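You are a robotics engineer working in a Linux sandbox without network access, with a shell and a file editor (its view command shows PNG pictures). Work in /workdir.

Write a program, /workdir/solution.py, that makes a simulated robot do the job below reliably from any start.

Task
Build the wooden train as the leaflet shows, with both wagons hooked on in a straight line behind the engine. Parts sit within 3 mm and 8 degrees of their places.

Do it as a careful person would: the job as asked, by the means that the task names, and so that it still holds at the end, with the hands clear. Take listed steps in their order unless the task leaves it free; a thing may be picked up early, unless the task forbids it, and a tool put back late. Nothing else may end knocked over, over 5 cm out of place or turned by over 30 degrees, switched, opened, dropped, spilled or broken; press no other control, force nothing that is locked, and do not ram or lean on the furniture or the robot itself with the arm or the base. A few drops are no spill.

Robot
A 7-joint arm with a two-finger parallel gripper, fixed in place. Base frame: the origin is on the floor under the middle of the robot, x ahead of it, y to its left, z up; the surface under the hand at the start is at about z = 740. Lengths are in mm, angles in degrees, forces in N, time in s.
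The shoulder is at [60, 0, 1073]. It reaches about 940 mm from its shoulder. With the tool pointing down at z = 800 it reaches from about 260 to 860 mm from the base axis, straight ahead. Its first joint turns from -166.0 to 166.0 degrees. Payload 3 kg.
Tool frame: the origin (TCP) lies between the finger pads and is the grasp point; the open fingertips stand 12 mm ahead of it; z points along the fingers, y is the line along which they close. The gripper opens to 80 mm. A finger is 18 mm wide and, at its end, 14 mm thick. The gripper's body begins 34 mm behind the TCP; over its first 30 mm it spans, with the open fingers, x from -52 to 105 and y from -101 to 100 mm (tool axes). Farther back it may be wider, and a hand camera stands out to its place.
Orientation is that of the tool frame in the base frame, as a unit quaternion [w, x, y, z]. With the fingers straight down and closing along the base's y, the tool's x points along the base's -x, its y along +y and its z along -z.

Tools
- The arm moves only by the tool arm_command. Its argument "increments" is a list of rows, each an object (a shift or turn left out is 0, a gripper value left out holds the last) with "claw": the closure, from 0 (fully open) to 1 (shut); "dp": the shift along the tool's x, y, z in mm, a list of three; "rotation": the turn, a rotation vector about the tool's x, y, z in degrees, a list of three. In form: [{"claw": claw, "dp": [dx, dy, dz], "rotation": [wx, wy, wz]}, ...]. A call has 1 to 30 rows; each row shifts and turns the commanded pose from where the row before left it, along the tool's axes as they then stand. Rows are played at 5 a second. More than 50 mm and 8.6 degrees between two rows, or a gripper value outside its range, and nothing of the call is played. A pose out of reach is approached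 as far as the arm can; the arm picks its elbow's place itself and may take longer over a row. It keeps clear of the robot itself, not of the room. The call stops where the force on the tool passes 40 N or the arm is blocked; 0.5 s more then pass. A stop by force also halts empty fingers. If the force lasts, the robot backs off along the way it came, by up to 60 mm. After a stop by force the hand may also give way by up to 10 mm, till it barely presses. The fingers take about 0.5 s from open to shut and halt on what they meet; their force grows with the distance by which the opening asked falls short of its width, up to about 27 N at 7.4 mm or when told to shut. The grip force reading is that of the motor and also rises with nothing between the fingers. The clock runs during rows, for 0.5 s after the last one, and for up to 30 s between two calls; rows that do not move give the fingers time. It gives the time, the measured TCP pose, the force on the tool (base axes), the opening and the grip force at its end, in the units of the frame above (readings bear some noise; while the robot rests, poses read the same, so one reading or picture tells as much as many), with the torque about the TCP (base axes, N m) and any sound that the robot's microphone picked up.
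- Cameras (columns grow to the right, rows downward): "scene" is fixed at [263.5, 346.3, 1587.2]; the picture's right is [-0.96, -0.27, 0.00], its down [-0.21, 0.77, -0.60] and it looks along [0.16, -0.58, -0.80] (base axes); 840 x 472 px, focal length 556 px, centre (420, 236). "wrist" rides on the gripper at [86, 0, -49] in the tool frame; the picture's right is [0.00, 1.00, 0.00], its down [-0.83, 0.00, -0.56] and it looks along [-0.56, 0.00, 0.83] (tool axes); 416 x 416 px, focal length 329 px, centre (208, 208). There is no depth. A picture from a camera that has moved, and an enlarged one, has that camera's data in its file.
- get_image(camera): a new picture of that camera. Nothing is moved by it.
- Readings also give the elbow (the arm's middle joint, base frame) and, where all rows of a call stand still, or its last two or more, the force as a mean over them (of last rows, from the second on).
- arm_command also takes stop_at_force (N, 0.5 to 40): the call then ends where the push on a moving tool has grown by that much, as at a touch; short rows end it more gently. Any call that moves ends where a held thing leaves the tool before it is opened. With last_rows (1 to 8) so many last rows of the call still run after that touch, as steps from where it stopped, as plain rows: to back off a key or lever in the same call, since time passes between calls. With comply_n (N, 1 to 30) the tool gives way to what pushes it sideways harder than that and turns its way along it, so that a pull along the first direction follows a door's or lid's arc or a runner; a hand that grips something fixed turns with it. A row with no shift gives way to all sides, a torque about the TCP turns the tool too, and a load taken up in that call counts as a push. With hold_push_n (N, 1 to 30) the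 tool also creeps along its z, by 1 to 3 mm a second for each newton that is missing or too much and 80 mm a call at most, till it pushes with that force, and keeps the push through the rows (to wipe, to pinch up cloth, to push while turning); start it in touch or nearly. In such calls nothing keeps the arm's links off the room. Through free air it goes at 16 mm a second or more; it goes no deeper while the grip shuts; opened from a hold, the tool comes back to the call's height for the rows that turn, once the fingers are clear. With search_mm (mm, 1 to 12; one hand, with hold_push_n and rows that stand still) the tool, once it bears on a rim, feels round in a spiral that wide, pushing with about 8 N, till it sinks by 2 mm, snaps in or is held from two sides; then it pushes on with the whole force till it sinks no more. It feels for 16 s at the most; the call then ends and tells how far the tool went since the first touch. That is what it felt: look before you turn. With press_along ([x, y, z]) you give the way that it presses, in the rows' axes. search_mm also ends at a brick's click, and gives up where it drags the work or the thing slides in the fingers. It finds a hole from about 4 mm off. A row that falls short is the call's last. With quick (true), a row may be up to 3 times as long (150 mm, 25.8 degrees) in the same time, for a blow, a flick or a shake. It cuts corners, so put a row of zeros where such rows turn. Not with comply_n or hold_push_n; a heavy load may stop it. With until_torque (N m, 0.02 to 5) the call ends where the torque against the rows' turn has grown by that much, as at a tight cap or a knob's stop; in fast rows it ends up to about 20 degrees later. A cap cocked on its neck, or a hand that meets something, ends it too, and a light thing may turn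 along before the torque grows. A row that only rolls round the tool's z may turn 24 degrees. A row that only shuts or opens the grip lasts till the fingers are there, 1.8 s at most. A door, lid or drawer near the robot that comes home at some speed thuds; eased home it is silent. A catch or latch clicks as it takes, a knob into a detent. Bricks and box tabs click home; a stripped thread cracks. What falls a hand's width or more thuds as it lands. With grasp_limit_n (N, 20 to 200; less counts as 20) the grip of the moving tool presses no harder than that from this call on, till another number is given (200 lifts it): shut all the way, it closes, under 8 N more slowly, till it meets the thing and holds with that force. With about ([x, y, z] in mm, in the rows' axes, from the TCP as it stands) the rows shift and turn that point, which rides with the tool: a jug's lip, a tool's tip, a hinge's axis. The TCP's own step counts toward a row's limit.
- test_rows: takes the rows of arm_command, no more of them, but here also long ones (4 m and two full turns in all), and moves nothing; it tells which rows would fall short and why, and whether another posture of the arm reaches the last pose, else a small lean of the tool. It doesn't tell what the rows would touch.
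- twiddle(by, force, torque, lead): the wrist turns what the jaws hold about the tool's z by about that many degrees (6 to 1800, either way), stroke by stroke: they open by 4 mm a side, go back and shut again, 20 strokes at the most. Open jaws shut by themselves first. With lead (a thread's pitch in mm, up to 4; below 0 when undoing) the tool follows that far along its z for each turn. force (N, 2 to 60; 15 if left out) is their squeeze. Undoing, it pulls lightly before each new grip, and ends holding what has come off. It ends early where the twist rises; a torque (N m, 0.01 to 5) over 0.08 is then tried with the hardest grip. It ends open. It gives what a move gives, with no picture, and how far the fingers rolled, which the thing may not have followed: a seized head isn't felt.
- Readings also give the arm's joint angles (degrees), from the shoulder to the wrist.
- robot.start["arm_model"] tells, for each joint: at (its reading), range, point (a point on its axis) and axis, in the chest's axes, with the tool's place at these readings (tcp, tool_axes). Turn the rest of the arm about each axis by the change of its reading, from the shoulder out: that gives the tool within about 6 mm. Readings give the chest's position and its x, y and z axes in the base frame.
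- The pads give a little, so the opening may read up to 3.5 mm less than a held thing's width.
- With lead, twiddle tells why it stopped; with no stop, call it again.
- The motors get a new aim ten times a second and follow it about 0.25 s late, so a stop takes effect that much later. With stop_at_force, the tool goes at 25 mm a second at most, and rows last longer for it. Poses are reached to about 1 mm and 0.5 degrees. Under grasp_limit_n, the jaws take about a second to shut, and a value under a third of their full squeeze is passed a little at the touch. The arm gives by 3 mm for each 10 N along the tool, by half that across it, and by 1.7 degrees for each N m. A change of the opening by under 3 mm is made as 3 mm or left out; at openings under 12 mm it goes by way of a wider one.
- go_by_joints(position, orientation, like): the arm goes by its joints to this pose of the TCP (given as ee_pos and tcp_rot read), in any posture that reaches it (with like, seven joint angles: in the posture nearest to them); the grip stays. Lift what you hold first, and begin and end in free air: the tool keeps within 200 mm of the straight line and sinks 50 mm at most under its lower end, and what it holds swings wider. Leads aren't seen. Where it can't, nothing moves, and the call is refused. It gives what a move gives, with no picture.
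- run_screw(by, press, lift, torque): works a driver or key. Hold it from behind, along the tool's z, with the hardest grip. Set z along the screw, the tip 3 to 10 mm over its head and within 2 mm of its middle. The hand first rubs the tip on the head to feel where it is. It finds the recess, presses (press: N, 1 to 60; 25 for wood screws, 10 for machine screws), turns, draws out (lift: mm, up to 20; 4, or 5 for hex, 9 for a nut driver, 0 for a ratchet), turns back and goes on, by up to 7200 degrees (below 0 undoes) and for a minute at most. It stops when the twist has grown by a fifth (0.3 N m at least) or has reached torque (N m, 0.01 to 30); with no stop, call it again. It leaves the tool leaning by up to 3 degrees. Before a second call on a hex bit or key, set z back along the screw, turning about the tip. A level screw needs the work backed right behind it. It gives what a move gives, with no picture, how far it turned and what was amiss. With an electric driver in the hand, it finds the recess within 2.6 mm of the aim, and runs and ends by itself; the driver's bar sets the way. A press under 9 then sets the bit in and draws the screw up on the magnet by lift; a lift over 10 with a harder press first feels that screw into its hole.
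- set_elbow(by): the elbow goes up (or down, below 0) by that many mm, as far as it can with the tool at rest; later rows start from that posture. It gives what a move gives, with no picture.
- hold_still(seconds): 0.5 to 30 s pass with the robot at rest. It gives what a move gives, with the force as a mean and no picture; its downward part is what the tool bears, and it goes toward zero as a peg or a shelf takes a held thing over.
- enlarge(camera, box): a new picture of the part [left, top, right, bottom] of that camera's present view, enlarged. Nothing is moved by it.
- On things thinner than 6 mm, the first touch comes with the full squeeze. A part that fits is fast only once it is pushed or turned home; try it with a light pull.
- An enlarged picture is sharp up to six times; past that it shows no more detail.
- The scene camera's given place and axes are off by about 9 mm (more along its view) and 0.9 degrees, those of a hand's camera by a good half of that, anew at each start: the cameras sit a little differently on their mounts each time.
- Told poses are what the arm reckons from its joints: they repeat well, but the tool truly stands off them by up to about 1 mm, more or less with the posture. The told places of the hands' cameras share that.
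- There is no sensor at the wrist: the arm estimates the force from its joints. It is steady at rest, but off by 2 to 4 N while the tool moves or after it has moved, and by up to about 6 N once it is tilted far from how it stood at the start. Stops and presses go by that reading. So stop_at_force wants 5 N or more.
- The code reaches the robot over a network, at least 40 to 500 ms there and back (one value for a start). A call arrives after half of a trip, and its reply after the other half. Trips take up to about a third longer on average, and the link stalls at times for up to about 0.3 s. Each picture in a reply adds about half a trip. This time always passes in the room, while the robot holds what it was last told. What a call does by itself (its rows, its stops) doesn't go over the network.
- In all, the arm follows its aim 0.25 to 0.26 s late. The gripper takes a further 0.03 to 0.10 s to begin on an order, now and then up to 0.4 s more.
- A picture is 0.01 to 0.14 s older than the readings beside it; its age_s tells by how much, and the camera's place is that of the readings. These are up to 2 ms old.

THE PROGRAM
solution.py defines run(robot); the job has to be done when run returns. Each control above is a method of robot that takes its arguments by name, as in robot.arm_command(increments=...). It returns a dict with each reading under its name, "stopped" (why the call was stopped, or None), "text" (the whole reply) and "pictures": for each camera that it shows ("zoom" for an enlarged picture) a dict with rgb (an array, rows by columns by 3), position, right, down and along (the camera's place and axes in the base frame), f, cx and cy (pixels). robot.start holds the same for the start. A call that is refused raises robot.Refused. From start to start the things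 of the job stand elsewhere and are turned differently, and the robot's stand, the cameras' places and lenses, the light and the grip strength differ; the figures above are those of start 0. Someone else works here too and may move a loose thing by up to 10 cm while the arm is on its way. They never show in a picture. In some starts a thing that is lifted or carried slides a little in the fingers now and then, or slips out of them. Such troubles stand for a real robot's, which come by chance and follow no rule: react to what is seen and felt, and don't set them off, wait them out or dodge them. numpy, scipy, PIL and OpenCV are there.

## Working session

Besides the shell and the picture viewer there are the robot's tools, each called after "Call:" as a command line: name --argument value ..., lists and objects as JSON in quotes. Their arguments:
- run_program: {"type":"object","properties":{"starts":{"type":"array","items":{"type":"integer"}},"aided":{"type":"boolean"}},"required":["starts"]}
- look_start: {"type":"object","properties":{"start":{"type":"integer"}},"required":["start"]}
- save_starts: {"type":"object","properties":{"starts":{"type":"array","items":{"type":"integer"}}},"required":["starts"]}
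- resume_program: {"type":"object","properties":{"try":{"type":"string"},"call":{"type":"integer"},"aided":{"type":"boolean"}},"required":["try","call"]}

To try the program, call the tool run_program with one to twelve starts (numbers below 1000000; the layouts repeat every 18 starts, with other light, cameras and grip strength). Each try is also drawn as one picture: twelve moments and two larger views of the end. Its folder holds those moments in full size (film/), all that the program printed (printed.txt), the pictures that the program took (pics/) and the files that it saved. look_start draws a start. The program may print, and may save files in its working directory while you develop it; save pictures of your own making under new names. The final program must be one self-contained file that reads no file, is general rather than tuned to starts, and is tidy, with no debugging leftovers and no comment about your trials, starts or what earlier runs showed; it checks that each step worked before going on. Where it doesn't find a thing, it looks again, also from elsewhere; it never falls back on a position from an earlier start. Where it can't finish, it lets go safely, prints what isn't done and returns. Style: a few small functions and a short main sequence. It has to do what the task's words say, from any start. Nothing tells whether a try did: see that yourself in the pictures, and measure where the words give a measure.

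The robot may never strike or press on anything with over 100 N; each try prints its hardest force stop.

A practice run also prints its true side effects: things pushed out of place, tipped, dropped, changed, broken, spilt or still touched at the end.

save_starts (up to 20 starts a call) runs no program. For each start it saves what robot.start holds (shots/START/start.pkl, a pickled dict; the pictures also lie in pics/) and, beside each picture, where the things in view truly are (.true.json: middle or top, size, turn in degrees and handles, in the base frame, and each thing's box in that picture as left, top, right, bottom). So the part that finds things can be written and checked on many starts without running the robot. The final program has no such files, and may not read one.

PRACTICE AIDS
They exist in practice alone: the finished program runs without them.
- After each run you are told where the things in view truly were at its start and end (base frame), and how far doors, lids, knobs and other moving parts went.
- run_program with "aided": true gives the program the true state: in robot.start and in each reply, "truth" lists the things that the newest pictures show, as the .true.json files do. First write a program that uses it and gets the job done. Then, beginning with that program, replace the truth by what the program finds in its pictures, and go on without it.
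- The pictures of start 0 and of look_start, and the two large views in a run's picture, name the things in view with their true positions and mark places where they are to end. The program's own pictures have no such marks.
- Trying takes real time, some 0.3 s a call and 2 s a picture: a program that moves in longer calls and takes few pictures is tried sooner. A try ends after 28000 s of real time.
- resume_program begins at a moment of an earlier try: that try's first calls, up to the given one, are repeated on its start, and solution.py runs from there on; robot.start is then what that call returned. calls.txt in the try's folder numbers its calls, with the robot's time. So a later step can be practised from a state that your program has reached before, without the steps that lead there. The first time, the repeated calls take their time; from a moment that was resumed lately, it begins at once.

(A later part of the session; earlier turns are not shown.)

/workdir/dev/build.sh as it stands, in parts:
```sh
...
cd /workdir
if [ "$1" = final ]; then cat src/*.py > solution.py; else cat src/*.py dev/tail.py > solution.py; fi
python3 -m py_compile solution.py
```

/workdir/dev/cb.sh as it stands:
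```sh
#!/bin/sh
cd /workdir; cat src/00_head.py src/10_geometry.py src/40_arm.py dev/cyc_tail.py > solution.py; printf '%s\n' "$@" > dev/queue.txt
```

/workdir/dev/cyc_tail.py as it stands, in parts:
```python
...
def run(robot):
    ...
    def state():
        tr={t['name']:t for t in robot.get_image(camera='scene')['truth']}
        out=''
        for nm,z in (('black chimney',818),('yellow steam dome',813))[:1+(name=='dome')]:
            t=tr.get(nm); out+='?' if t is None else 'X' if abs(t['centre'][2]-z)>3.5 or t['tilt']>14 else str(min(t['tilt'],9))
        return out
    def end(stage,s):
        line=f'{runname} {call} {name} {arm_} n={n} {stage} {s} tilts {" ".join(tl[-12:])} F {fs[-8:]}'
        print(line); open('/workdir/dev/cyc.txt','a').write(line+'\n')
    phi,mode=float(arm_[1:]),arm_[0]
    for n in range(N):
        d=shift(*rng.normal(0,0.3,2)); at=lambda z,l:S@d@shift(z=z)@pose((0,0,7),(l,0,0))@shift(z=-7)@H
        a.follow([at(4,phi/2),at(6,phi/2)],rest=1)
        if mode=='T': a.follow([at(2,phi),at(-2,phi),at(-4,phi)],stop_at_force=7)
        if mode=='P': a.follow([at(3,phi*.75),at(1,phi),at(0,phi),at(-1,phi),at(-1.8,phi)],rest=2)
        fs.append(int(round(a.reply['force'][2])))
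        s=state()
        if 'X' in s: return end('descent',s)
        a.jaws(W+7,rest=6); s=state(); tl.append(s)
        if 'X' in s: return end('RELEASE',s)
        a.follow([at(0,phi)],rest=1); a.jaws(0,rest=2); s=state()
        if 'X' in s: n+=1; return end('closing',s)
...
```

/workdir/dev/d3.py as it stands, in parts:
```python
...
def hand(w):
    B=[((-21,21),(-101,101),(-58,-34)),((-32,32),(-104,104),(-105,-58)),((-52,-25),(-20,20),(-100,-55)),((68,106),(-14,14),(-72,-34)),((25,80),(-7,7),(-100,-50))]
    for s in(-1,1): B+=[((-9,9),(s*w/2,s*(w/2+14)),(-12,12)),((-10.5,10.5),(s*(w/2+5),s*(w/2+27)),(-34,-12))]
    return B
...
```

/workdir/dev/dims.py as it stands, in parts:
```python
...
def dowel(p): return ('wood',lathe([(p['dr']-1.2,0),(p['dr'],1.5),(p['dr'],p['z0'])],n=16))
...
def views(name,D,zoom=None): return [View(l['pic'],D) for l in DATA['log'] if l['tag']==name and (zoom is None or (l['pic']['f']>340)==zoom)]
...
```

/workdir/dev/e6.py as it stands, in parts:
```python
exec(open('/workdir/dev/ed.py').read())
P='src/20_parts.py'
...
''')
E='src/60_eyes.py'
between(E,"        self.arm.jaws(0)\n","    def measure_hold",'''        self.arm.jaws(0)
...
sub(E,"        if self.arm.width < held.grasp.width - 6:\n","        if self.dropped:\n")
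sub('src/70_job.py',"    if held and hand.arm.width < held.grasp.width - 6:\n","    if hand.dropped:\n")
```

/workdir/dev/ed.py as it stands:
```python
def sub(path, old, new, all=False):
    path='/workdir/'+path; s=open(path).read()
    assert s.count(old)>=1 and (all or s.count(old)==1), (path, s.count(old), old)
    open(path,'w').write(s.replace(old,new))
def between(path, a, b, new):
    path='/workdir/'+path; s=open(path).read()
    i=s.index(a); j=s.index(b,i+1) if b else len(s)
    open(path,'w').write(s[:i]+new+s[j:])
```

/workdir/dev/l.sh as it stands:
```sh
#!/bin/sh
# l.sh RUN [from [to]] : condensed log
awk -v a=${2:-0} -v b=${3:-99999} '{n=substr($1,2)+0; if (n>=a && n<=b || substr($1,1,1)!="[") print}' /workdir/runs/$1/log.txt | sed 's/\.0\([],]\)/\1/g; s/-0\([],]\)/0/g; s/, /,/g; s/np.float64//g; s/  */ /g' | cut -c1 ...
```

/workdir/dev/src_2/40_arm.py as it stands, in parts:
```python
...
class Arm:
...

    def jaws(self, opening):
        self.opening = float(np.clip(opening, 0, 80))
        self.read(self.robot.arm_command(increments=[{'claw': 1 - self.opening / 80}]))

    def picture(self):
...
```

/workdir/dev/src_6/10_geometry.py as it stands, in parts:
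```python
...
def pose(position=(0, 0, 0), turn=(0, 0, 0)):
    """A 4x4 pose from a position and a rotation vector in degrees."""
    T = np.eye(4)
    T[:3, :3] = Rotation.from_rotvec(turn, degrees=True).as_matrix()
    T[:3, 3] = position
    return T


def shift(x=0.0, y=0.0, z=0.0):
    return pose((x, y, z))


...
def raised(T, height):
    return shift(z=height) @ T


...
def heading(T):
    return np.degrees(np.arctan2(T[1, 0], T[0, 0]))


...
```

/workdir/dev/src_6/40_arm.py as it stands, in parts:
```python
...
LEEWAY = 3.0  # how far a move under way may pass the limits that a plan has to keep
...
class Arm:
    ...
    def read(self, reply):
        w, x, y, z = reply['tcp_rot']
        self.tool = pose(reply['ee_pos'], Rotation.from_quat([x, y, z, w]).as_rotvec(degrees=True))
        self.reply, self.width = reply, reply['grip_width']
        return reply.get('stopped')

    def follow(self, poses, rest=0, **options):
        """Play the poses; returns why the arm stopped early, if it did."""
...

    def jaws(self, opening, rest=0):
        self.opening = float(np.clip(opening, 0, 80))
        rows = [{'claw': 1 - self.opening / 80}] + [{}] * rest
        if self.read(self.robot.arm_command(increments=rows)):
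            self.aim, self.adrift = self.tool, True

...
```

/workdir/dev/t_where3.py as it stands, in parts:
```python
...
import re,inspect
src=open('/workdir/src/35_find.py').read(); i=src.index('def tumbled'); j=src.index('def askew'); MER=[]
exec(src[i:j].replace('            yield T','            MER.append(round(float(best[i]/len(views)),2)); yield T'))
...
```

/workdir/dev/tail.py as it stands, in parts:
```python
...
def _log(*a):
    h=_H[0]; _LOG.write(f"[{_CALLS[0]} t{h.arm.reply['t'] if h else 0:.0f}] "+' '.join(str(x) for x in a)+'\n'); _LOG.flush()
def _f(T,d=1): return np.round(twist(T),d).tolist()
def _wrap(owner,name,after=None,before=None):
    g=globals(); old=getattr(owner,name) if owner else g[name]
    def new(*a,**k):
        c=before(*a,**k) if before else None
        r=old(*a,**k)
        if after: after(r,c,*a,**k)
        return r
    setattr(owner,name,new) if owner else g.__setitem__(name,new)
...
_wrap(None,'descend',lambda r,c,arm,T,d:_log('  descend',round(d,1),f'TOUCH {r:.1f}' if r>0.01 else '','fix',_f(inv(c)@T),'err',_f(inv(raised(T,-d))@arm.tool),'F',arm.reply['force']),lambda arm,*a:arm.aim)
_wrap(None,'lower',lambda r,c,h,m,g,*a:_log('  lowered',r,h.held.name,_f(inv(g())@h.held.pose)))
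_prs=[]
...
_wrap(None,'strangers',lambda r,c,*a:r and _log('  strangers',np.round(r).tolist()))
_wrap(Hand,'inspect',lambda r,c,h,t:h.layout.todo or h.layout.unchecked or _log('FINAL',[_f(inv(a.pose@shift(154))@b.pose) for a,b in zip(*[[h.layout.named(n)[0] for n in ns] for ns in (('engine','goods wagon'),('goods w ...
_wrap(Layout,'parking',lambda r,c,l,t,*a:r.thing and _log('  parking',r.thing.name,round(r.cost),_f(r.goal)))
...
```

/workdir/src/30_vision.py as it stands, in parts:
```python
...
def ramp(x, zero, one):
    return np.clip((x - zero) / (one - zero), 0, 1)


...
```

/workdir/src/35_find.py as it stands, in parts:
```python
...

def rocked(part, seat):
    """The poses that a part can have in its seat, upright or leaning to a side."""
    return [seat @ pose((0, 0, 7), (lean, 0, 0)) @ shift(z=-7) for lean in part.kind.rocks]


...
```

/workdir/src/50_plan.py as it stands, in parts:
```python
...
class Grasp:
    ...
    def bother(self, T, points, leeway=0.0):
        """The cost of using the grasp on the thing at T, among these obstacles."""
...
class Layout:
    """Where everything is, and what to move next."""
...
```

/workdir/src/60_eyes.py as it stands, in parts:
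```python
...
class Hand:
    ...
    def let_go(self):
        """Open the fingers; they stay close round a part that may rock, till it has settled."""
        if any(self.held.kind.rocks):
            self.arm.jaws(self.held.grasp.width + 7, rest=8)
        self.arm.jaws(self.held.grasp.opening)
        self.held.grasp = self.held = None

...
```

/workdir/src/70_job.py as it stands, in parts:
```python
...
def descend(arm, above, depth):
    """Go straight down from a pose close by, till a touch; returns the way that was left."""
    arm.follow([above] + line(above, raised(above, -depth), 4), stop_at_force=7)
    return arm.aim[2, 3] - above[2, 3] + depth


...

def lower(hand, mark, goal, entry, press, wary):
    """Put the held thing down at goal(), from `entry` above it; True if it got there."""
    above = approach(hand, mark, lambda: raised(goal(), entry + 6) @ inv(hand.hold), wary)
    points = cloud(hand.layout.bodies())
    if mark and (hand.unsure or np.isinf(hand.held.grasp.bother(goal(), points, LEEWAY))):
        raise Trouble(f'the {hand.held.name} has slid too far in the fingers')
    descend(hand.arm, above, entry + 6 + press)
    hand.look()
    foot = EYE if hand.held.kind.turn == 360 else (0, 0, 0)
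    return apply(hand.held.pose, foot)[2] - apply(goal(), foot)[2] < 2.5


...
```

Call:
resume_program --try "072_start79" --call 192 --aided true

```text
start 79: the program ran to its end; ended at 465 s after 112 calls; force stops 0; side effects: ft dome is still touched; picture: runs/075_start79/film.png
truly, at the start (base frame, mm): toy engine middle [502.0, 416.0, 787.0], turned -33.0 degrees; red boiler block middle [272.0, 483.0, 760.0], turned 3.0 degrees; black chimney middle [262.0, 289.0, 762.0], turned 51.0 degrees; yellow steam dome middle [420.0, 682.0, 757.0], turned -56.0 degrees; yellow cab block middle [471.0, 303.0, 762.0], turned 106.0 degrees; black cab roof middle [310.0, 228.0, 748.0], turned -132.0 degrees; goods wagon middle [918.0, 123.0, 788.0], turned -53.0 degrees; orange long block middle [477.0, 186.0, 751.0], turned 105.0 degrees; white round block middle [615.0, 260.0, 751.0], turned 12.0 degrees; teal long block middle [570.0, 208.0, 751.0], turned -29.0 degrees; yellow round block middle [661.0, -126.0, 751.0], turned 162.0 degrees; green plank middle [156.0, 409.0, 746.0], turned 102.0 degrees; milk wagon middle [766.0, 12.0, 767.0], turned -35.0 degrees; toy milk churn middle [507.0, 67.0, 763.0], turned -70.0 degrees; toy milk churn middle [377.0, 290.0, 763.0], turned 95.0 degrees; toy milk churn middle [557.0, 131.0, 763.0], turned 110.0 degrees
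truly, at the end (base frame, mm): toy engine middle [501.0, 413.0, 787.0], turned -45.0 degrees; red boiler block middle [478.0, 436.0, 790.0], turned -48.0 degrees; black chimney middle [481.0, 536.0, 750.0], turned -111.0 degrees; yellow steam dome middle [488.0, 423.0, 813.0], turned -72.0 degrees; yellow cab block middle [517.0, 398.0, 792.0], turned 135.0 degrees; black cab roof middle [517.0, 396.0, 821.0], turned -45.0 degrees; goods wagon middle [918.0, 123.0, 788.0], turned -53.0 degrees; orange long block middle [477.0, 186.0, 751.0], turned 105.0 degrees; white round block middle [615.0, 260.0, 751.0], turned 12.0 degrees; teal long block middle [570.0, 208.0, 751.0], turned -29.0 degrees; yellow round block middle [661.0, -126.0, 751.0], turned 162.0 degrees; green plank middle [156.0, 409.0, 746.0], turned 102.0 degrees; milk wagon middle [766.0, 12.0, 767.0], turned -35.0 degrees; toy milk churn middle [507.0, 67.0, 763.0], turned -70.0 degrees; toy milk churn middle [377.0, 290.0, 763.0], turned 95.0 degrees; toy milk churn middle [557.0, 131.0, 763.0], turned 110.0 degrees
072_start79 192 dome P7 n=14 closing X8 tilts 88 88 88 88 88 88 88 88 88 88 88 88 F [4, 4, 5, 4, 4, 3, 3, 5]
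```

```bash
cd /workdir; python3 - <<'E'
exec(open('/workdir/dev/ed.py').read())
sub('dev/cyc_tail.py',"        a.follow([at(4,phi/2),at(6,phi/2)],rest=1)\n","""        a.follow([at(2,phi*.8),at(4,phi*.6),at(6,phi*.4)]+([at(9,phi*.2),at(12,0),at(17,0)] if mode=='F' else []),rest=1)
        if 'X' in state()[:-1]: return end('lifting','X')
        if mode=='F': a.follow([at(z,phi*np.clip(1-z/10,0,1)) for z in (15,13.5,12,10,8,6,4,2.5,1,0,-1,-1.8)],rest=2)
""")
E
dev/cb.sh "072_start79 192 P0 30" "072_start79 192 P0 30" "072_start79 192 T0 30" "072_start79 192 F7 30"
```

```text
(no output)
```

Call:
resume_program --try "072_start79" --call 192 --aided true

```text
start 79: the program ran to its end; ended at 431 s after 90 calls; force stops 0; side effects: ft dome is still touched; picture: runs/076_start79/film.png
truly, at the start (base frame, mm): toy engine middle [502.0, 416.0, 787.0], turned -33.0 degrees; red boiler block middle [272.0, 483.0, 760.0], turned 3.0 degrees; black chimney middle [262.0, 289.0, 762.0], turned 51.0 degrees; yellow steam dome middle [420.0, 682.0, 757.0], turned -56.0 degrees; yellow cab block middle [471.0, 303.0, 762.0], turned 106.0 degrees; black cab roof middle [310.0, 228.0, 748.0], turned -132.0 degrees; goods wagon middle [918.0, 123.0, 788.0], turned -53.0 degrees; orange long block middle [477.0, 186.0, 751.0], turned 105.0 degrees; white round block middle [615.0, 260.0, 751.0], turned 12.0 degrees; teal long block middle [570.0, 208.0, 751.0], turned -29.0 degrees; yellow round block middle [661.0, -126.0, 751.0], turned 162.0 degrees; green plank middle [156.0, 409.0, 746.0], turned 102.0 degrees; milk wagon middle [766.0, 12.0, 767.0], turned -35.0 degrees; toy milk churn middle [507.0, 67.0, 763.0], turned -70.0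 degrees; toy milk churn middle [377.0, 290.0, 763.0], turned 95.0 degrees; toy milk churn middle [557.0, 131.0, 763.0], turned 110.0 degrees
truly, at the end (base frame, mm): toy engine middle [501.0, 413.0, 787.0], turned -45.0 degrees; red boiler block middle [477.0, 437.0, 790.0], turned -44.0 degrees; black chimney middle [468.0, 562.0, 750.0], turned 164.0 degrees; yellow steam dome middle [489.0, 427.0, 813.0], turned -73.0 degrees; yellow cab block middle [517.0, 398.0, 792.0], turned 135.0 degrees; black cab roof middle [517.0, 397.0, 821.0], turned -46.0 degrees; goods wagon middle [918.0, 123.0, 788.0], turned -53.0 degrees; orange long block middle [477.0, 186.0, 751.0], turned 105.0 degrees; white round block middle [615.0, 260.0, 751.0], turned 12.0 degrees; teal long block middle [570.0, 208.0, 751.0], turned -29.0 degrees; yellow round block middle [661.0, -126.0, 751.0], turned 162.0 degrees; green plank middle [156.0, 409.0, 746.0], turned 102.0 degrees; milk wagon middle [766.0, 12.0, 767.0], turned -35.0 degrees; toy milk churn middle [507.0, 67.0, 763.0], turned -70.0 degrees; toy milk churn middle [377.0, 290.0, 763.0], turned 95.0 degrees; toy milk churn middle [557.0, 131.0, 763.0], turned 110.0 degrees
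072_start79 192 dome P0 n=10 closing X1 tilts 85 88 84 88 88 88 88 87 84 88 F [3, 3, 2, 5, 4, 2, 3, 4]
```

Call:
resume_program --try "072_start79" --call 192 --aided true

```text
start 79: the program ran to its end; ended at 337 s after 6 calls; force stops 0; side effects: ft chimney is still touched; picture: runs/077_start79/film.png
truly, at the start (base frame, mm): toy engine middle [502.0, 416.0, 787.0], turned -33.0 degrees; red boiler block middle [272.0, 483.0, 760.0], turned 3.0 degrees; black chimney middle [262.0, 289.0, 762.0], turned 51.0 degrees; yellow steam dome middle [420.0, 682.0, 757.0], turned -56.0 degrees; yellow cab block middle [471.0, 303.0, 762.0], turned 106.0 degrees; black cab roof middle [310.0, 228.0, 748.0], turned -132.0 degrees; goods wagon middle [918.0, 123.0, 788.0], turned -53.0 degrees; orange long block middle [477.0, 186.0, 751.0], turned 105.0 degrees; white round block middle [615.0, 260.0, 751.0], turned 12.0 degrees; teal long block middle [570.0, 208.0, 751.0], turned -29.0 degrees; yellow round block middle [661.0, -126.0, 751.0], turned 162.0 degrees; green plank middle [156.0, 409.0, 746.0], turned 102.0 degrees; milk wagon middle [766.0, 12.0, 767.0], turned -35.0 degrees; toy milk churn middle [507.0, 67.0, 763.0], turned -70.0 degrees; toy milk churn middle [377.0, 290.0, 763.0], turned 95.0 degrees; toy milk churn middle [557.0, 131.0, 763.0], turned 110.0 degrees
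truly, at the end (base frame, mm): toy engine middle [501.0, 413.0, 787.0], turned -45.0 degrees; red boiler block middle [478.0, 437.0, 790.0], turned -44.0 degrees; black chimney middle [477.0, 445.0, 824.0], turned 7.0 degrees; yellow steam dome middle [492.0, 426.0, 813.0], turned -59.0 degrees; yellow cab block middle [517.0, 398.0, 792.0], turned 135.0 degrees; black cab roof middle [517.0, 396.0, 821.0], turned -45.0 degrees; goods wagon middle [918.0, 123.0, 788.0], turned -53.0 degrees; orange long block middle [477.0, 186.0, 751.0], turned 105.0 degrees; white round block middle [615.0, 260.0, 751.0], turned 12.0 degrees; teal long block middle [570.0, 208.0, 751.0], turned -29.0 degrees; yellow round block middle [661.0, -126.0, 751.0], turned 162.0 degrees; green plank middle [156.0, 409.0, 746.0], turned 102.0 degrees; milk wagon middle [766.0, 12.0, 767.0], turned -35.0 degrees; toy milk churn middle [507.0, 67.0, 763.0], turned -70.0 degrees; toy milk churn middle [377.0, 290.0, 763.0], turned 95.0 degrees; toy milk churn middle [557.0, 131.0, 763.0], turned 110.0 degrees
072_start79 192 dome P0 n=0 RELEASE X8 tilts X8 F [7]
```

Call:
resume_program --try "072_start79" --call 192 --aided true

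```text
start 79: the program ran to its end; ended at 414 s after 81 calls; force stops 0; side effects: ft dome is still touched; picture: runs/078_start79/film.png
truly, at the start (base frame, mm): toy engine middle [502.0, 416.0, 787.0], turned -33.0 degrees; red boiler block middle [272.0, 483.0, 760.0], turned 3.0 degrees; black chimney middle [262.0, 289.0, 762.0], turned 51.0 degrees; yellow steam dome middle [420.0, 682.0, 757.0], turned -56.0 degrees; yellow cab block middle [471.0, 303.0, 762.0], turned 106.0 degrees; black cab roof middle [310.0, 228.0, 748.0], turned -132.0 degrees; goods wagon middle [918.0, 123.0, 788.0], turned -53.0 degrees; orange long block middle [477.0, 186.0, 751.0], turned 105.0 degrees; white round block middle [615.0, 260.0, 751.0], turned 12.0 degrees; teal long block middle [570.0, 208.0, 751.0], turned -29.0 degrees; yellow round block middle [661.0, -126.0, 751.0], turned 162.0 degrees; green plank middle [156.0, 409.0, 746.0], turned 102.0 degrees; milk wagon middle [766.0, 12.0, 767.0], turned -35.0 degrees; toy milk churn middle [507.0, 67.0, 763.0], turned -70.0 degrees; toy milk churn middle [377.0, 290.0, 763.0], turned 95.0 degrees; toy milk churn middle [557.0, 131.0, 763.0], turned 110.0 degrees
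truly, at the end (base frame, mm): toy engine middle [501.0, 414.0, 787.0], turned -45.0 degrees; red boiler block middle [478.0, 437.0, 790.0], turned -44.0 degrees; yellow steam dome middle [491.0, 425.0, 814.0], turned -73.0 degrees; yellow cab block middle [517.0, 399.0, 792.0], turned 134.0 degrees; black cab roof middle [517.0, 398.0, 821.0], turned -46.0 degrees; goods wagon middle [918.0, 123.0, 788.0], turned -53.0 degrees; orange long block middle [477.0, 186.0, 751.0], turned 105.0 degrees; white round block middle [615.0, 260.0, 751.0], turned 12.0 degrees; teal long block middle [570.0, 208.0, 751.0], turned -29.0 degrees; yellow round block middle [661.0, -126.0, 751.0], turned 162.0 degrees; green plank middle [156.0, 409.0, 746.0], turned 102.0 degrees; milk wagon middle [766.0, 12.0, 767.0], turned -35.0 degrees; toy milk churn middle [507.0, 67.0, 763.0], turned -70.0 degrees; toy milk churn middle [377.0, 290.0, 763.0], turned 95.0 degrees; toy milk churn middle [557.0, 131.0, 763.0], turned 110.0 degrees; orange tail lamp middle [759.0, 243.0, 757.0], turned 49.0 degrees
072_start79 192 dome T0 n=9 closing X2 tilts 88 84 88 88 88 85 88 34 56 F [1, 0, 6, 2, 1, 0, 0, 1]
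```

Call:
resume_program --try "072_start79" --call 192 --aided true

```text
start 79: the program ran to its end; ended at 463 s after 99 calls; force stops 0; side effects: ft dome is still touched; picture: runs/079_start79/film.png
truly, at the start (base frame, mm): toy engine middle [502.0, 416.0, 787.0], turned -33.0 degrees; red boiler block middle [272.0, 483.0, 760.0], turned 3.0 degrees; black chimney middle [262.0, 289.0, 762.0], turned 51.0 degrees; yellow steam dome middle [420.0, 682.0, 757.0], turned -56.0 degrees; yellow cab block middle [471.0, 303.0, 762.0], turned 106.0 degrees; black cab roof middle [310.0, 228.0, 748.0], turned -132.0 degrees; goods wagon middle [918.0, 123.0, 788.0], turned -53.0 degrees; orange long block middle [477.0, 186.0, 751.0], turned 105.0 degrees; white round block middle [615.0, 260.0, 751.0], turned 12.0 degrees; teal long block middle [570.0, 208.0, 751.0], turned -29.0 degrees; yellow round block middle [661.0, -126.0, 751.0], turned 162.0 degrees; green plank middle [156.0, 409.0, 746.0], turned 102.0 degrees; milk wagon middle [766.0, 12.0, 767.0], turned -35.0 degrees; toy milk churn middle [507.0, 67.0, 763.0], turned -70.0 degrees; toy milk churn middle [377.0, 290.0, 763.0], turned 95.0 degrees; toy milk churn middle [557.0, 131.0, 763.0], turned 110.0 degrees
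truly, at the end (base frame, mm): toy engine middle [501.0, 413.0, 787.0], turned -45.0 degrees; red boiler block middle [479.0, 436.0, 790.0], turned -47.0 degrees; yellow steam dome middle [489.0, 423.0, 813.0], turned -72.0 degrees; yellow cab block middle [517.0, 397.0, 792.0], turned 135.0 degrees; black cab roof middle [517.0, 396.0, 821.0], turned -45.0 degrees; goods wagon middle [918.0, 123.0, 788.0], turned -53.0 degrees; orange long block middle [477.0, 186.0, 751.0], turned 105.0 degrees; white round block middle [615.0, 260.0, 751.0], turned 12.0 degrees; teal long block middle [570.0, 208.0, 751.0], turned -29.0 degrees; yellow round block middle [661.0, -126.0, 751.0], turned 162.0 degrees; green plank middle [156.0, 409.0, 746.0], turned 102.0 degrees; milk wagon middle [766.0, 12.0, 767.0], turned -35.0 degrees; toy milk churn middle [507.0, 67.0, 763.0], turned -70.0 degrees; toy milk churn middle [377.0, 290.0, 763.0], turned 95.0 degrees; toy milk churn middle [557.0, 131.0, 763.0], turned 110.0 degrees; orange tail lamp middle [759.0, 243.0, 757.0], turned 49.0 degrees
072_start79 192 dome F7 n=11 closing X8 tilts 88 88 88 88 88 88 88 88 88 88 88 F [4, 3, 3, 4, 5, 2, 5, 4]
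```

```bash
cd /workdir; sed -i 's/rng.normal(0,0.3,2)/rng.normal(0,0.5,2)/' dev/cyc_tail.py; dev/cb.sh "072_start78 104 F8 45" "072_start78 104 F-8 45" "072_start78 104 F8 45"
```

```text
(no output)
```

Call:
resume_program --try "072_start78" --call 104 --aided true

```text
start 78: the program ran to its end; ended at 654 s after 405 calls; force stops 0; side effects: ft chimney is still touched; picture: runs/080_start78/film.png
truly, at the start (base frame, mm): toy engine middle [273.0, 596.0, 787.0], turned -24.0 degrees; red boiler block middle [297.0, 826.0, 760.0], turned 71.0 degrees; black chimney middle [380.0, 462.0, 762.0], turned -3.0 degrees; yellow steam dome middle [477.0, 635.0, 757.0], turned 44.0 degrees; yellow cab block middle [98.0, 753.0, 762.0], turned -2.0 degrees; black cab roof middle [111.0, 608.0, 748.0], turned 55.0 degrees; goods wagon middle [641.0, 313.0, 788.0], turned -44.0 degrees; orange long block middle [351.0, 701.0, 751.0], turned 156.0 degrees; white round block middle [480.0, 116.0, 751.0], turned 176.0 degrees; teal long block middle [358.0, 397.0, 751.0], turned 145.0 degrees; yellow round block middle [439.0, 572.0, 751.0], turned -157.0 degrees; green plank middle [172.0, 484.0, 746.0], turned 37.0 degrees; milk wagon middle [580.0, 172.0, 767.0], turned -24.0 degrees; toy milk churn middle [486.0, 520.0, 763.0], turned 168.0 degrees; toy milk churn middle [409.0, 278.0, 763.0], turned -80.0 degrees; toy milk churn middle [234.0, 352.0, 763.0], turned 110.0 degrees
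truly, at the end (base frame, mm): toy engine middle [271.0, 598.0, 787.0], turned -24.0 degrees; red boiler block middle [241.0, 612.0, 790.0], turned -24.0 degrees; black chimney middle [224.0, 617.0, 818.0], turned 20.0 degrees; yellow steam dome middle [477.0, 635.0, 757.0], turned 44.0 degrees; yellow cab block middle [292.0, 589.0, 792.0], turned -24.0 degrees; black cab roof middle [292.0, 589.0, 821.0], turned -22.0 degrees; goods wagon middle [641.0, 313.0, 788.0], turned -44.0 degrees; orange long block middle [351.0, 701.0, 751.0], turned 156.0 degrees; white round block middle [480.0, 116.0, 751.0], turned 176.0 degrees; teal long block middle [358.0, 397.0, 751.0], turned 145.0 degrees; yellow round block middle [439.0, 572.0, 751.0], turned -157.0 degrees; green plank middle [172.0, 484.0, 746.0], turned 37.0 degrees; milk wagon middle [580.0, 172.0, 767.0], turned -24.0 degrees; toy milk churn middle [486.0, 520.0, 763.0], turned 168.0 degrees; toy milk churn middle [409.0, 278.0, 763.0], turned -80.0 degrees; toy milk churn middle [234.0, 352.0, 763.0], turned 110.0 degrees
072_start78 104 chimney F8 n=45 none  tilts 8 8 8 8 8 8 8 8 8 8 8 8 F [2, 3, 3, 4, 4, 3, 3, 4]
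```

Call:
resume_program --try "072_start78" --call 104 --aided true

```text
start 78: the program ran to its end; ended at 659 s after 405 calls; force stops 0; side effects: ft chimney is still touched; picture: runs/081_start78/film.png
truly, at the start (base frame, mm): toy engine middle [273.0, 596.0, 787.0], turned -24.0 degrees; red boiler block middle [297.0, 826.0, 760.0], turned 71.0 degrees; black chimney middle [380.0, 462.0, 762.0], turned -3.0 degrees; yellow steam dome middle [477.0, 635.0, 757.0], turned 44.0 degrees; yellow cab block middle [98.0, 753.0, 762.0], turned -2.0 degrees; black cab roof middle [111.0, 608.0, 748.0], turned 55.0 degrees; goods wagon middle [641.0, 313.0, 788.0], turned -44.0 degrees; orange long block middle [351.0, 701.0, 751.0], turned 156.0 degrees; white round block middle [480.0, 116.0, 751.0], turned 176.0 degrees; teal long block middle [358.0, 397.0, 751.0], turned 145.0 degrees; yellow round block middle [439.0, 572.0, 751.0], turned -157.0 degrees; green plank middle [172.0, 484.0, 746.0], turned 37.0 degrees; milk wagon middle [580.0, 172.0, 767.0], turned -24.0 degrees; toy milk churn middle [486.0, 520.0, 763.0], turned 168.0 degrees; toy milk churn middle [409.0, 278.0, 763.0], turned -80.0 degrees; toy milk churn middle [234.0, 352.0, 763.0], turned 110.0 degrees
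truly, at the end (base frame, mm): toy engine middle [272.0, 601.0, 787.0], turned -31.0 degrees; red boiler block middle [244.0, 619.0, 790.0], turned -30.0 degrees; black chimney middle [230.0, 629.0, 818.0], turned 20.0 degrees; yellow steam dome middle [477.0, 635.0, 757.0], turned 44.0 degrees; yellow cab block middle [291.0, 591.0, 792.0], turned -31.0 degrees; black cab roof middle [291.0, 591.0, 821.0], turned -31.0 degrees; goods wagon middle [641.0, 313.0, 788.0], turned -44.0 degrees; orange long block middle [351.0, 701.0, 751.0], turned 156.0 degrees; white round block middle [480.0, 116.0, 751.0], turned 176.0 degrees; teal long block middle [358.0, 397.0, 751.0], turned 145.0 degrees; yellow round block middle [439.0, 572.0, 751.0], turned -157.0 degrees; green plank middle [172.0, 484.0, 746.0], turned 37.0 degrees; milk wagon middle [580.0, 172.0, 767.0], turned -24.0 degrees; toy milk churn middle [486.0, 520.0, 763.0], turned 168.0 degrees; toy milk churn middle [409.0, 278.0, 763.0], turned -80.0 degrees; toy milk churn middle [234.0, 352.0, 763.0], turned 110.0 degrees
072_start78 104 chimney F-8 n=45 none  tilts 8 8 8 8 8 8 8 8 8 8 8 8 F [4, 5, 5, 3, 5, 4, 5, 6]
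```

```bash
cd /workdir; for r in 067_start73 059_start61; do echo == $r; grep -n "SOUND\|ASTRAY" runs/$r/log.txt | cut -c1-80; done; W=150 dev/l.sh 067_start73 163 176 | grep -v "travel\|hold"; W=150 dev/l.sh 067_start73 560 583 | grep -v "hold" | head -24
```

```text
== 067_start73
171:[161 t276] SOUND heard: thud
189:[183 t329] ASTRAY chimney False
190:[183 t329] ASTRAY dome False
370:[374 t658] SOUND heard: thud
380:[380 t664] SOUND heard: thud
623:[583 t980] ASTRAY chimney False
624:[583 t980] ASTRAY dome False
== 059_start61
140:[129 t244] SOUND heard: thud
149:[140 t270] ASTRAY chimney False
280:[260 t555] SOUND heard: thud
289:[271 t584] ASTRAY chimney False
290:[271 t584] ASTRAY dome False
[163 t280] LOST goods wagon
[163 t280] TROUBLE the goods wagon is not where it was v66 [0.13,0.18] [0.53,0.44]
[164 t282] jaws 80 79.6 0.1
[171 t296] find goods wagon 3 [(0.67,589,-274,740,-81,0),(0.65,589,-274,740,99,0),(0.64,589,-277,740,-82,0)]
[560 t940] jaws 32 32.0 0.0
[561 t945] travel [-29,701,853,58,-6,-10] err [-0.2,-0.2,0 0.1,-0.1,-0.2] j [-25.8,45.5,-0.9,82.1,-10.7,59.6,-50.1]
[562 t945] locate lamp v[222] [-0.3,1.4,0.1,0 0 0.8] sup/ov [(1,0.95)] sh 1.00
[563 t947] close [-11.1,1.4,53.8,0.2,0 -0.8] err [0.1,-0.2,-0.5,-0.1,0,0.1]
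[564 t947] locate lamp v[222,223] [0,0.3,0.1,0 0,0.1] sup/ov [(1,0.97)] sh 1.00
[565 t950] descend 24.0 fix [0 0.3,-0.1,0,0,-0.1] err [-0.1,-0.5,-0.3,-0.1,0,-0.2] F [-0.7,0.4,1.4]
[566 t951] jaws 0 17.3 30.8
[567 t952] move [9.4,0 -44,0 0,0 err [0.1,0.1,0,-0.1,0,-0.2] F [-0.6,-0.4,-0.5] 
[569 t956] travel [-41,738,883,140,9,-8] err [0.2,0.2,0,-0.2,0 0.3] j [-46.6,42.1,9,87.5,-20.5,43.4,-125.2]
[570 t956] locate milk wagon v[225] [1,-0.2,0.5,0.1,0.1,0.2] sup/ov [(0.85,0.9),(0.57,0.87)] sh 0.64
[571 t959] close [21.8,0.4,70.8,0.2,-0.1,-0.1] err [0.4,-0.1,-0.5,0.1,0 0]
[573 t962] descend 24.5 fix [0,-0.1,0,-0.1,-0.1,0 err [0.5,0.1,-0.3,0.2,0.1,0] F [-0.7,0.6,-0.7]
[574 t962] lowered True lamp [-0.6,0.6,0.4,-0.3,0.1,0]
[575 t963] jaws 32 32.4 0.1
[576 t965] move [14.9,-0.1,-71.5,0 0 0 err [0 0.1,-0.6,0.2,0.1,0] F [-0.8,0.2,0] 
[577 t965] locate milk wagon v[228] [0.4,0,0.3,0,0 -0.2] sup/ov [(0.82,0.88),(0.59,0.85)] sh 0.87
[577 t965] load 228 churn 0.84,churn 0.78,churn 0.82,lamp 0.96
[578 t970] travel [-15,486,914,24,0,0] err [0.4,0,-1.1,0.1,-0.2,-0.1] j [-23.2,3.9,8.3,139.9,-1,36,-23.2]
[580 t973] travel [-17,507,914,76,0,0] err [-0.2,-0.8,-0.6,-0.1,-0.1,0.2] j [-26.5,7.2,9.6,135.4,-1.8,37.5,-74.4]
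[582 t980] travel [-10,526,914,-111,0 0 err [-0.4,0.9,-1.4,0.1,-0.1,0.1] j [-6.2,9.8,-3.8,131.5,0.9,38.8,110.4]
[583 t980] locate engine v[229,230,231] [13.9,-0.3,0.5,0.1,0.5,0.2] sup/ov [(0.64,0.68),(0.39,0.65)] sh 0.99
[583 t980] ASTRAY chimney False
[583 t980] ASTRAY dome False
[583 t980] inspected 231 boiler 0.91,cab 0.85,roof 0.88,chimne 0.07,dome 0.10
```

```bash
cd /workdir; W=150 dev/l.sh 067_start73 152 163 | grep -v "travel"; echo;  W=150 dev/l.sh 067_start73 366 392 | grep -v "travel\|hold\|close"; python3 - <<'E'
import pickle
S=pickle.load(open('/workdir/runs/067_start73/views.pkl','rb')); last=None
for e in S:
    if 350<e['call']<585:
        s=[(t['name'][:7],t['centre'][2]) for t in e['truth'] or [] if 'dome' in t['name'] or 'chimney' in t['name']]
        if s and s!=last: print(e['call'],s,end='; '); last=s
E
```

```text
[152 t265] jaws 0 9.7 29.7
[153 t267] move [-9.4,0,-44,0,0 0] err [-0.4,-0.2,0.4,0,-0.1,-0.2] F [-0.7,0.3,-2] 
[154 t267] hold v62 [-0.4,0,-0.5,-0.1,0 -0.1] sup 0.73/0.73 n 1 sh 0.74 w 9.7
[156 t271] hold v63 [-0.4,0.1,-0.6,-0.1,0 -0.1] sup 0.70/0.70 n 1 sh 0.74 w 9.7
[156 t271] strangers [[864,-943,750]]
[157 t274] close [23.1,-0.8,107.5,-0.1,0,0 err [-0.4,-0.4,1,0.1,-0.2,0.2]
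[158 t274] hold v64 [-0.3,0.3,-0.6,0.1,-0.1,-0.2] sup 0.72/0.72 n 1 sh 0.74 w 9.7
[159 t276] descend 24.5 TOUCH 6.7 fix [-0.1,0,0 0.1,0.2,-0.1] err [-2.6,-0.4,-6.3,-0.7,0.4,0.1] F [0.1,0.2,0.8]
[160 t276] hold v65 [-1.3,0.1,-1,-0.2,0.9,-0.3] sup 0.68/0.68 n 28 sh 0.74 w 9.7
[160 t276] lowered True goods wagon [-0.5,0.5,2.5,-0.1,1.8,-0.1]
[161 t276] SOUND heard: thud
[161 t279] jaws 23 22.7 0.0
[162 t280] move [-14.3,0.4,-68,0,0 0] err [0.2,-0.5,0.8,-0.1,0.1,0] F [0,1.1,-0.5] 
[163 t280] LOST goods wagon
[163 t280] TROUBLE the goods wagon is not where it was v66 [0.13,0.18] [0.53,0.44]

[367 t647] locate orange block v[147,148] [-0.1,-0.1,0 0 0,0] sup/ov [(1,0.93)] sh 1.00
[368 t650] descend 21.0 fix [-0.1,0.1,0,0 0 0 err [-0.8,-0.1,-0.3,0.1,0.1,-0.2] F [-0.5,0.1,-0.5]
[369 t651] jaws 0 39.2 29.3
[370 t653] move [0 0,-45,0 0,0] err [-0.4,0 -0.4,0 0.2,-0.2] F [-1.2,0.6,-1.7] 
[373 t658] locate goods wagon v[150] [-1,-1.5,0.4,0 0,1.5] sup/ov [(0.47,0.84),(0.42,0.82)] sh 0.80
[374 t658] SOUND heard: thud
[375 t660] locate goods wagon v[150,151] [0,-0.6,0.4,0 0,0.7] sup/ov [(0.59,0.88),(0.46,0.84)] sh 0.79
[377 t662] locate goods wagon v[150,152] [1.5,-0.3,0 0 -0.1,-0.2] sup/ov [(0.48,0.88),(0.43,0.86)] sh 0.79
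[378 t664] descend 65 TOUCH 60.6 fix [1.4,0.2,0.1,0.1,0.3,0.3] err [0.9,-0.5,-60.6,0,0.2,-0.3] F [-0.5,1.6,1]
[379 t664] lowered False orange block [-0.1,-0.2,56.9,0,0.2,0.3]
[380 t664] SOUND heard: thud
[380 t666] move [0.4,-0.1,-22.3,0,0 0] err [-0.3,-0.1,0.4,0,0.3,-0.3] F [0.9,-0.2,-1.3] 
[381 t666] locate goods wagon v[154] [6.5,-0.2,-0.4,0.1,0.1,0.1] sup/ov [(0.87,0.9),(0.52,0.86)] sh 0.60
[383 t667] locate goods wagon v[154,155] [0.1,0.1,0.2,0,0,0] sup/ov [(0.91,0.91)] sh 0.62
[384 t672] descend 65 TOUCH 3.3 fix [0.1,-0.2,-0.1,0.2,0,0.2] err [0.5,-0.5,-3.2,0.1,0.2,-0.3] F [-0.6,1.6,2.2]
[385 t672] lowered True orange block [0.1,0,-0.8,0.1,-0.2,0.2]
[386 t674] jaws 53 53.3 0.0
[387 t676] move [2.6,-0.4,-110,0 0 0] err [0,-0.3,0.1,0.1,0.2,-0.3] F [0.5,1,-0.6] 
[388 t676] locate goods wagon v[157] [0.2,0.2,-0.3,0 -0.1,-0.1] sup/ov [(0.89,0.83)] sh 0.91
[388 t676] load 157 orange 0.84
[388 t676] MOVE 7 white ring seat cost 26 grip [0,0,25] 34 from [-40,461,765,160,0 0] to [-31,622,795,130,0 0
[389 t679] jaws 47 47.2 0.1
[392 t682] locate white ring v[158] [0.3,-1.1,0.5,0,0 0.8] sup/ov [(0.88,0.76)] sh 1.00
351 [('black c', 818.0), ('yellow ', 813.0)]; 375 [('black c', 764.0), ('yellow ', 813.0)]; 377 [('black c', 750.0), ('yellow ', 815.0)]; 379 [('black c', 750.0), ('yellow ', 821.0)]; 381 [('black c', 750.0), ('yellow ', 751.0)]; 
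```

```bash
cd /workdir; python3 - <<'E'
exec(open('/workdir/dev/ed.py').read())
sub('src/35_find.py','''def rocked(part, seat):
    """The poses that a part can have in its seat, upright or leaning to a side."""
    return [seat @ pose((0, 0, 7), (lean, 0, 0)) @ shift(z=-7) for lean in part.kind.rocks]
''','''def leaned(seat, lean):
    """The pose of a part that leans to a side about the middle of its dowel."""
    return seat @ pose((0, 0, 7), (lean, 0, 0)) @ shift(z=-7)


def rocked(part, seat):
    """The poses that a part can have in its seat, upright or leaning to a side."""
    return [leaned(seat, lean) for lean in part.kind.rocks]
''')
sub('src/70_job.py','''def lower(hand, mark, goal, entry, press, wary):''','''def nestle(hand, engine, goal, points):
    """Ease a part into the round boiler, and press it on lightly in the lean that it rests in.

    Let go upright, it would topple against the wall of its hole, and could spring out.
    """
    seat = pose(goal[:3, 3], (0, 0, heading(engine.pose)))

    def way(lean, heights):
        return [raised(leaned(seat, lean * ramp(z, 10, 0)) @ inv(seat) @ goal, z) for z in heights]

    lean = min(8, -8, key=lambda lean: hand.held.grasp.bother(*way(lean, [0]), points, LEEWAY))
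    for force, heights in ((7, (20, 20, *np.arange(17, 4, -1.5))), (15, np.arange(3.7, -2.5, -1))):
        if hand.arm.follow([T @ inv(hand.hold) for T in way(lean, heights)], stop_at_force=force):
            break


def lower(hand, mark, goal, entry, press, wary):''')
sub('src/70_job.py','''    descend(hand.arm, above, entry + 6 + press)
''','''    if mark and any(hand.held.kind.rocks):
        nestle(hand, mark, goal(), points)
    else:
        descend(hand.arm, above, entry + 6 + press)
''')
sub('src/60_eyes.py','''        """Open the fingers; they stay close round a part that may rock, till it has settled."""
        if any(self.held.kind.rocks):
            self.arm.jaws(self.held.grasp.width + 7, rest=8)
''','')
sub('src/40_arm.py','''    def jaws(self, opening, rest=0):
        self.opening = float(np.clip(opening, 0, 80))
        rows = [{'claw': 1 - self.opening / 80}] + [{}] * rest
        if self.read(self.robot.arm_command(increments=rows)):
''','''    def jaws(self, opening):
        self.opening = float(np.clip(opening, 0, 80))
        if self.read(self.robot.arm_command(increments=[{'claw': 1 - self.opening / 80}])):
''')
s=open('dev/tail.py').read()
s=s.replace("_wrap(None,'lower',","_wrap(None,'nestle',lambda r,c,h,e,g,p:_log('  nestle',h.held.name,'err',_f(inv(h.arm.aim)@h.arm.tool),'F',h.arm.reply['force'],h.arm.reply.get('stopped') and 'STOP'))\n_wrap(None,'lower',")
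open('dev/tail.py','w').write(s)
s=open('dev/cyc_tail.py').read()
E
grep -n "jaws(" src/*.py | grep rest; cat dev/build.sh; cat dev/resume_tail.py
```

```text
#!/bin/sh
# dev/build.sh [final]
cd /workdir
if [ "$1" = final ]; then cat src/*.py > solution.py; else cat src/*.py dev/tail.py > solution.py; fi
python3 -m py_compile solution.py

# ======== resume: restore the state of RUN at CALL
_init=Hand.__init__
def _restored(h,robot):
    def when(r,c): return float(next(l for l in open(f'/workdir/runs/{r}/calls.txt') if l.split()[0]==str(c)).split()[1])
    RUN,CALL=min(((x.split(':')[0],int(x.split(':')[1])) for x in RUNS.split(',')),key=lambda x:abs(when(*x)-robot.start['t']))
    S=_pk.load(open(f'/workdir/runs/{RUN}/views.pkl','rb')); e=[x for x in S if x['call']<=CALL][-1]
    h.arm,h.layout=Arm(robot),Layout(); _H[0]=h; L=h.layout; K=L.kinds; L.missing=[]
    h.sample=dict(S[0]['cam'],rgb=cv2.imdecode(S[0]['rgb'],1)); h.mount,h.correction,h.tint=e['mount'],e['D'],e['tint']
    h.held,h.anchor,h.unsure=None,None,False; h.middle=np.mean([polar(np.array(s['cam']['position']))[0] for s in S[:10]])
    first=next(s for s in S if len(s['things'])>=16 or s is e)
    for name,T,load in e['things']:
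        t=Thing(name,K[name],T); L.things.append(t)
        if load:
            t.bear([(Thing(p,K[p],T@s),s) for p,s in load])
            for p,s in t.load:
                i=next(i for i,st in enumerate(STEPS) if st[0]==p.name and norm(s[:3,3]-st[2])<1); L.placed[i]=p; p.loose=False
    L.missing=[Thing(n,K[n]) for n in e['missing']]
    for i,nm in ((5,'goods wagon'),(11,'milk wagon')):
        if L.named(nm) and L.named(STEPS[i][1]) and not L.named(STEPS[i][1])[0].loose and norm(L.seat(i)[:2,3]-L.named(nm)[0].pose[:2,3])<10: L.placed[i]=L.named(nm)[0]; L.named(nm)[0].loose=False
    L.fixtures.append((leaflet(5),e['fix'][-1]))
    L.area=ConvexHull(np.vstack([cloud([(K[a].shape,T) for a,T,_ in first['things']])[:,:2],apply(e['fix'][-1],[(0,-210,0),(0,210,0)])[:,:2]]))
    L.doubt(*L.named('engine')); h.arm.adrift=True; h.rise(110)
Hand.__init__=_restored
if SHORT: Layout.todo=property(lambda s:[i for i in range(int(SHORT)) if i not in s.placed])
```

```bash
cd /workdir; cat > dev/sb.sh <<'E'
#!/bin/sh
# sb.sh N : full start, only the first N steps
cd /workdir; (cat src/*.py dev/tail.py; echo "Layout.todo=property(lambda s:[i for i in range($1) if i not in s.placed]); Layout.shunting=lambda *a:NO_MOVE"; echo "Layout.coming=lambda s,u:[(s.kinds[STEPS[i][0]].shape,s.seat(i)) for i in range(u) if i not in s.placed]" ) > solution.py; python3 -m py_compile solution.py
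E
chmod +x dev/sb.sh; sed -i 's/; Layout.shunting=lambda \*a:NO_MOVE//' dev/sb.sh; sed -i "s/lambda r,c,h,t:h.layout.todo or h.layout.unchecked or _log('FINAL'/lambda r,c,h,t:len(h.layout.placed)<16 or h.layout.unchecked or _log('FINAL'/" dev/tail.py; dev/sb.sh 5
```

```text
(no output)
```

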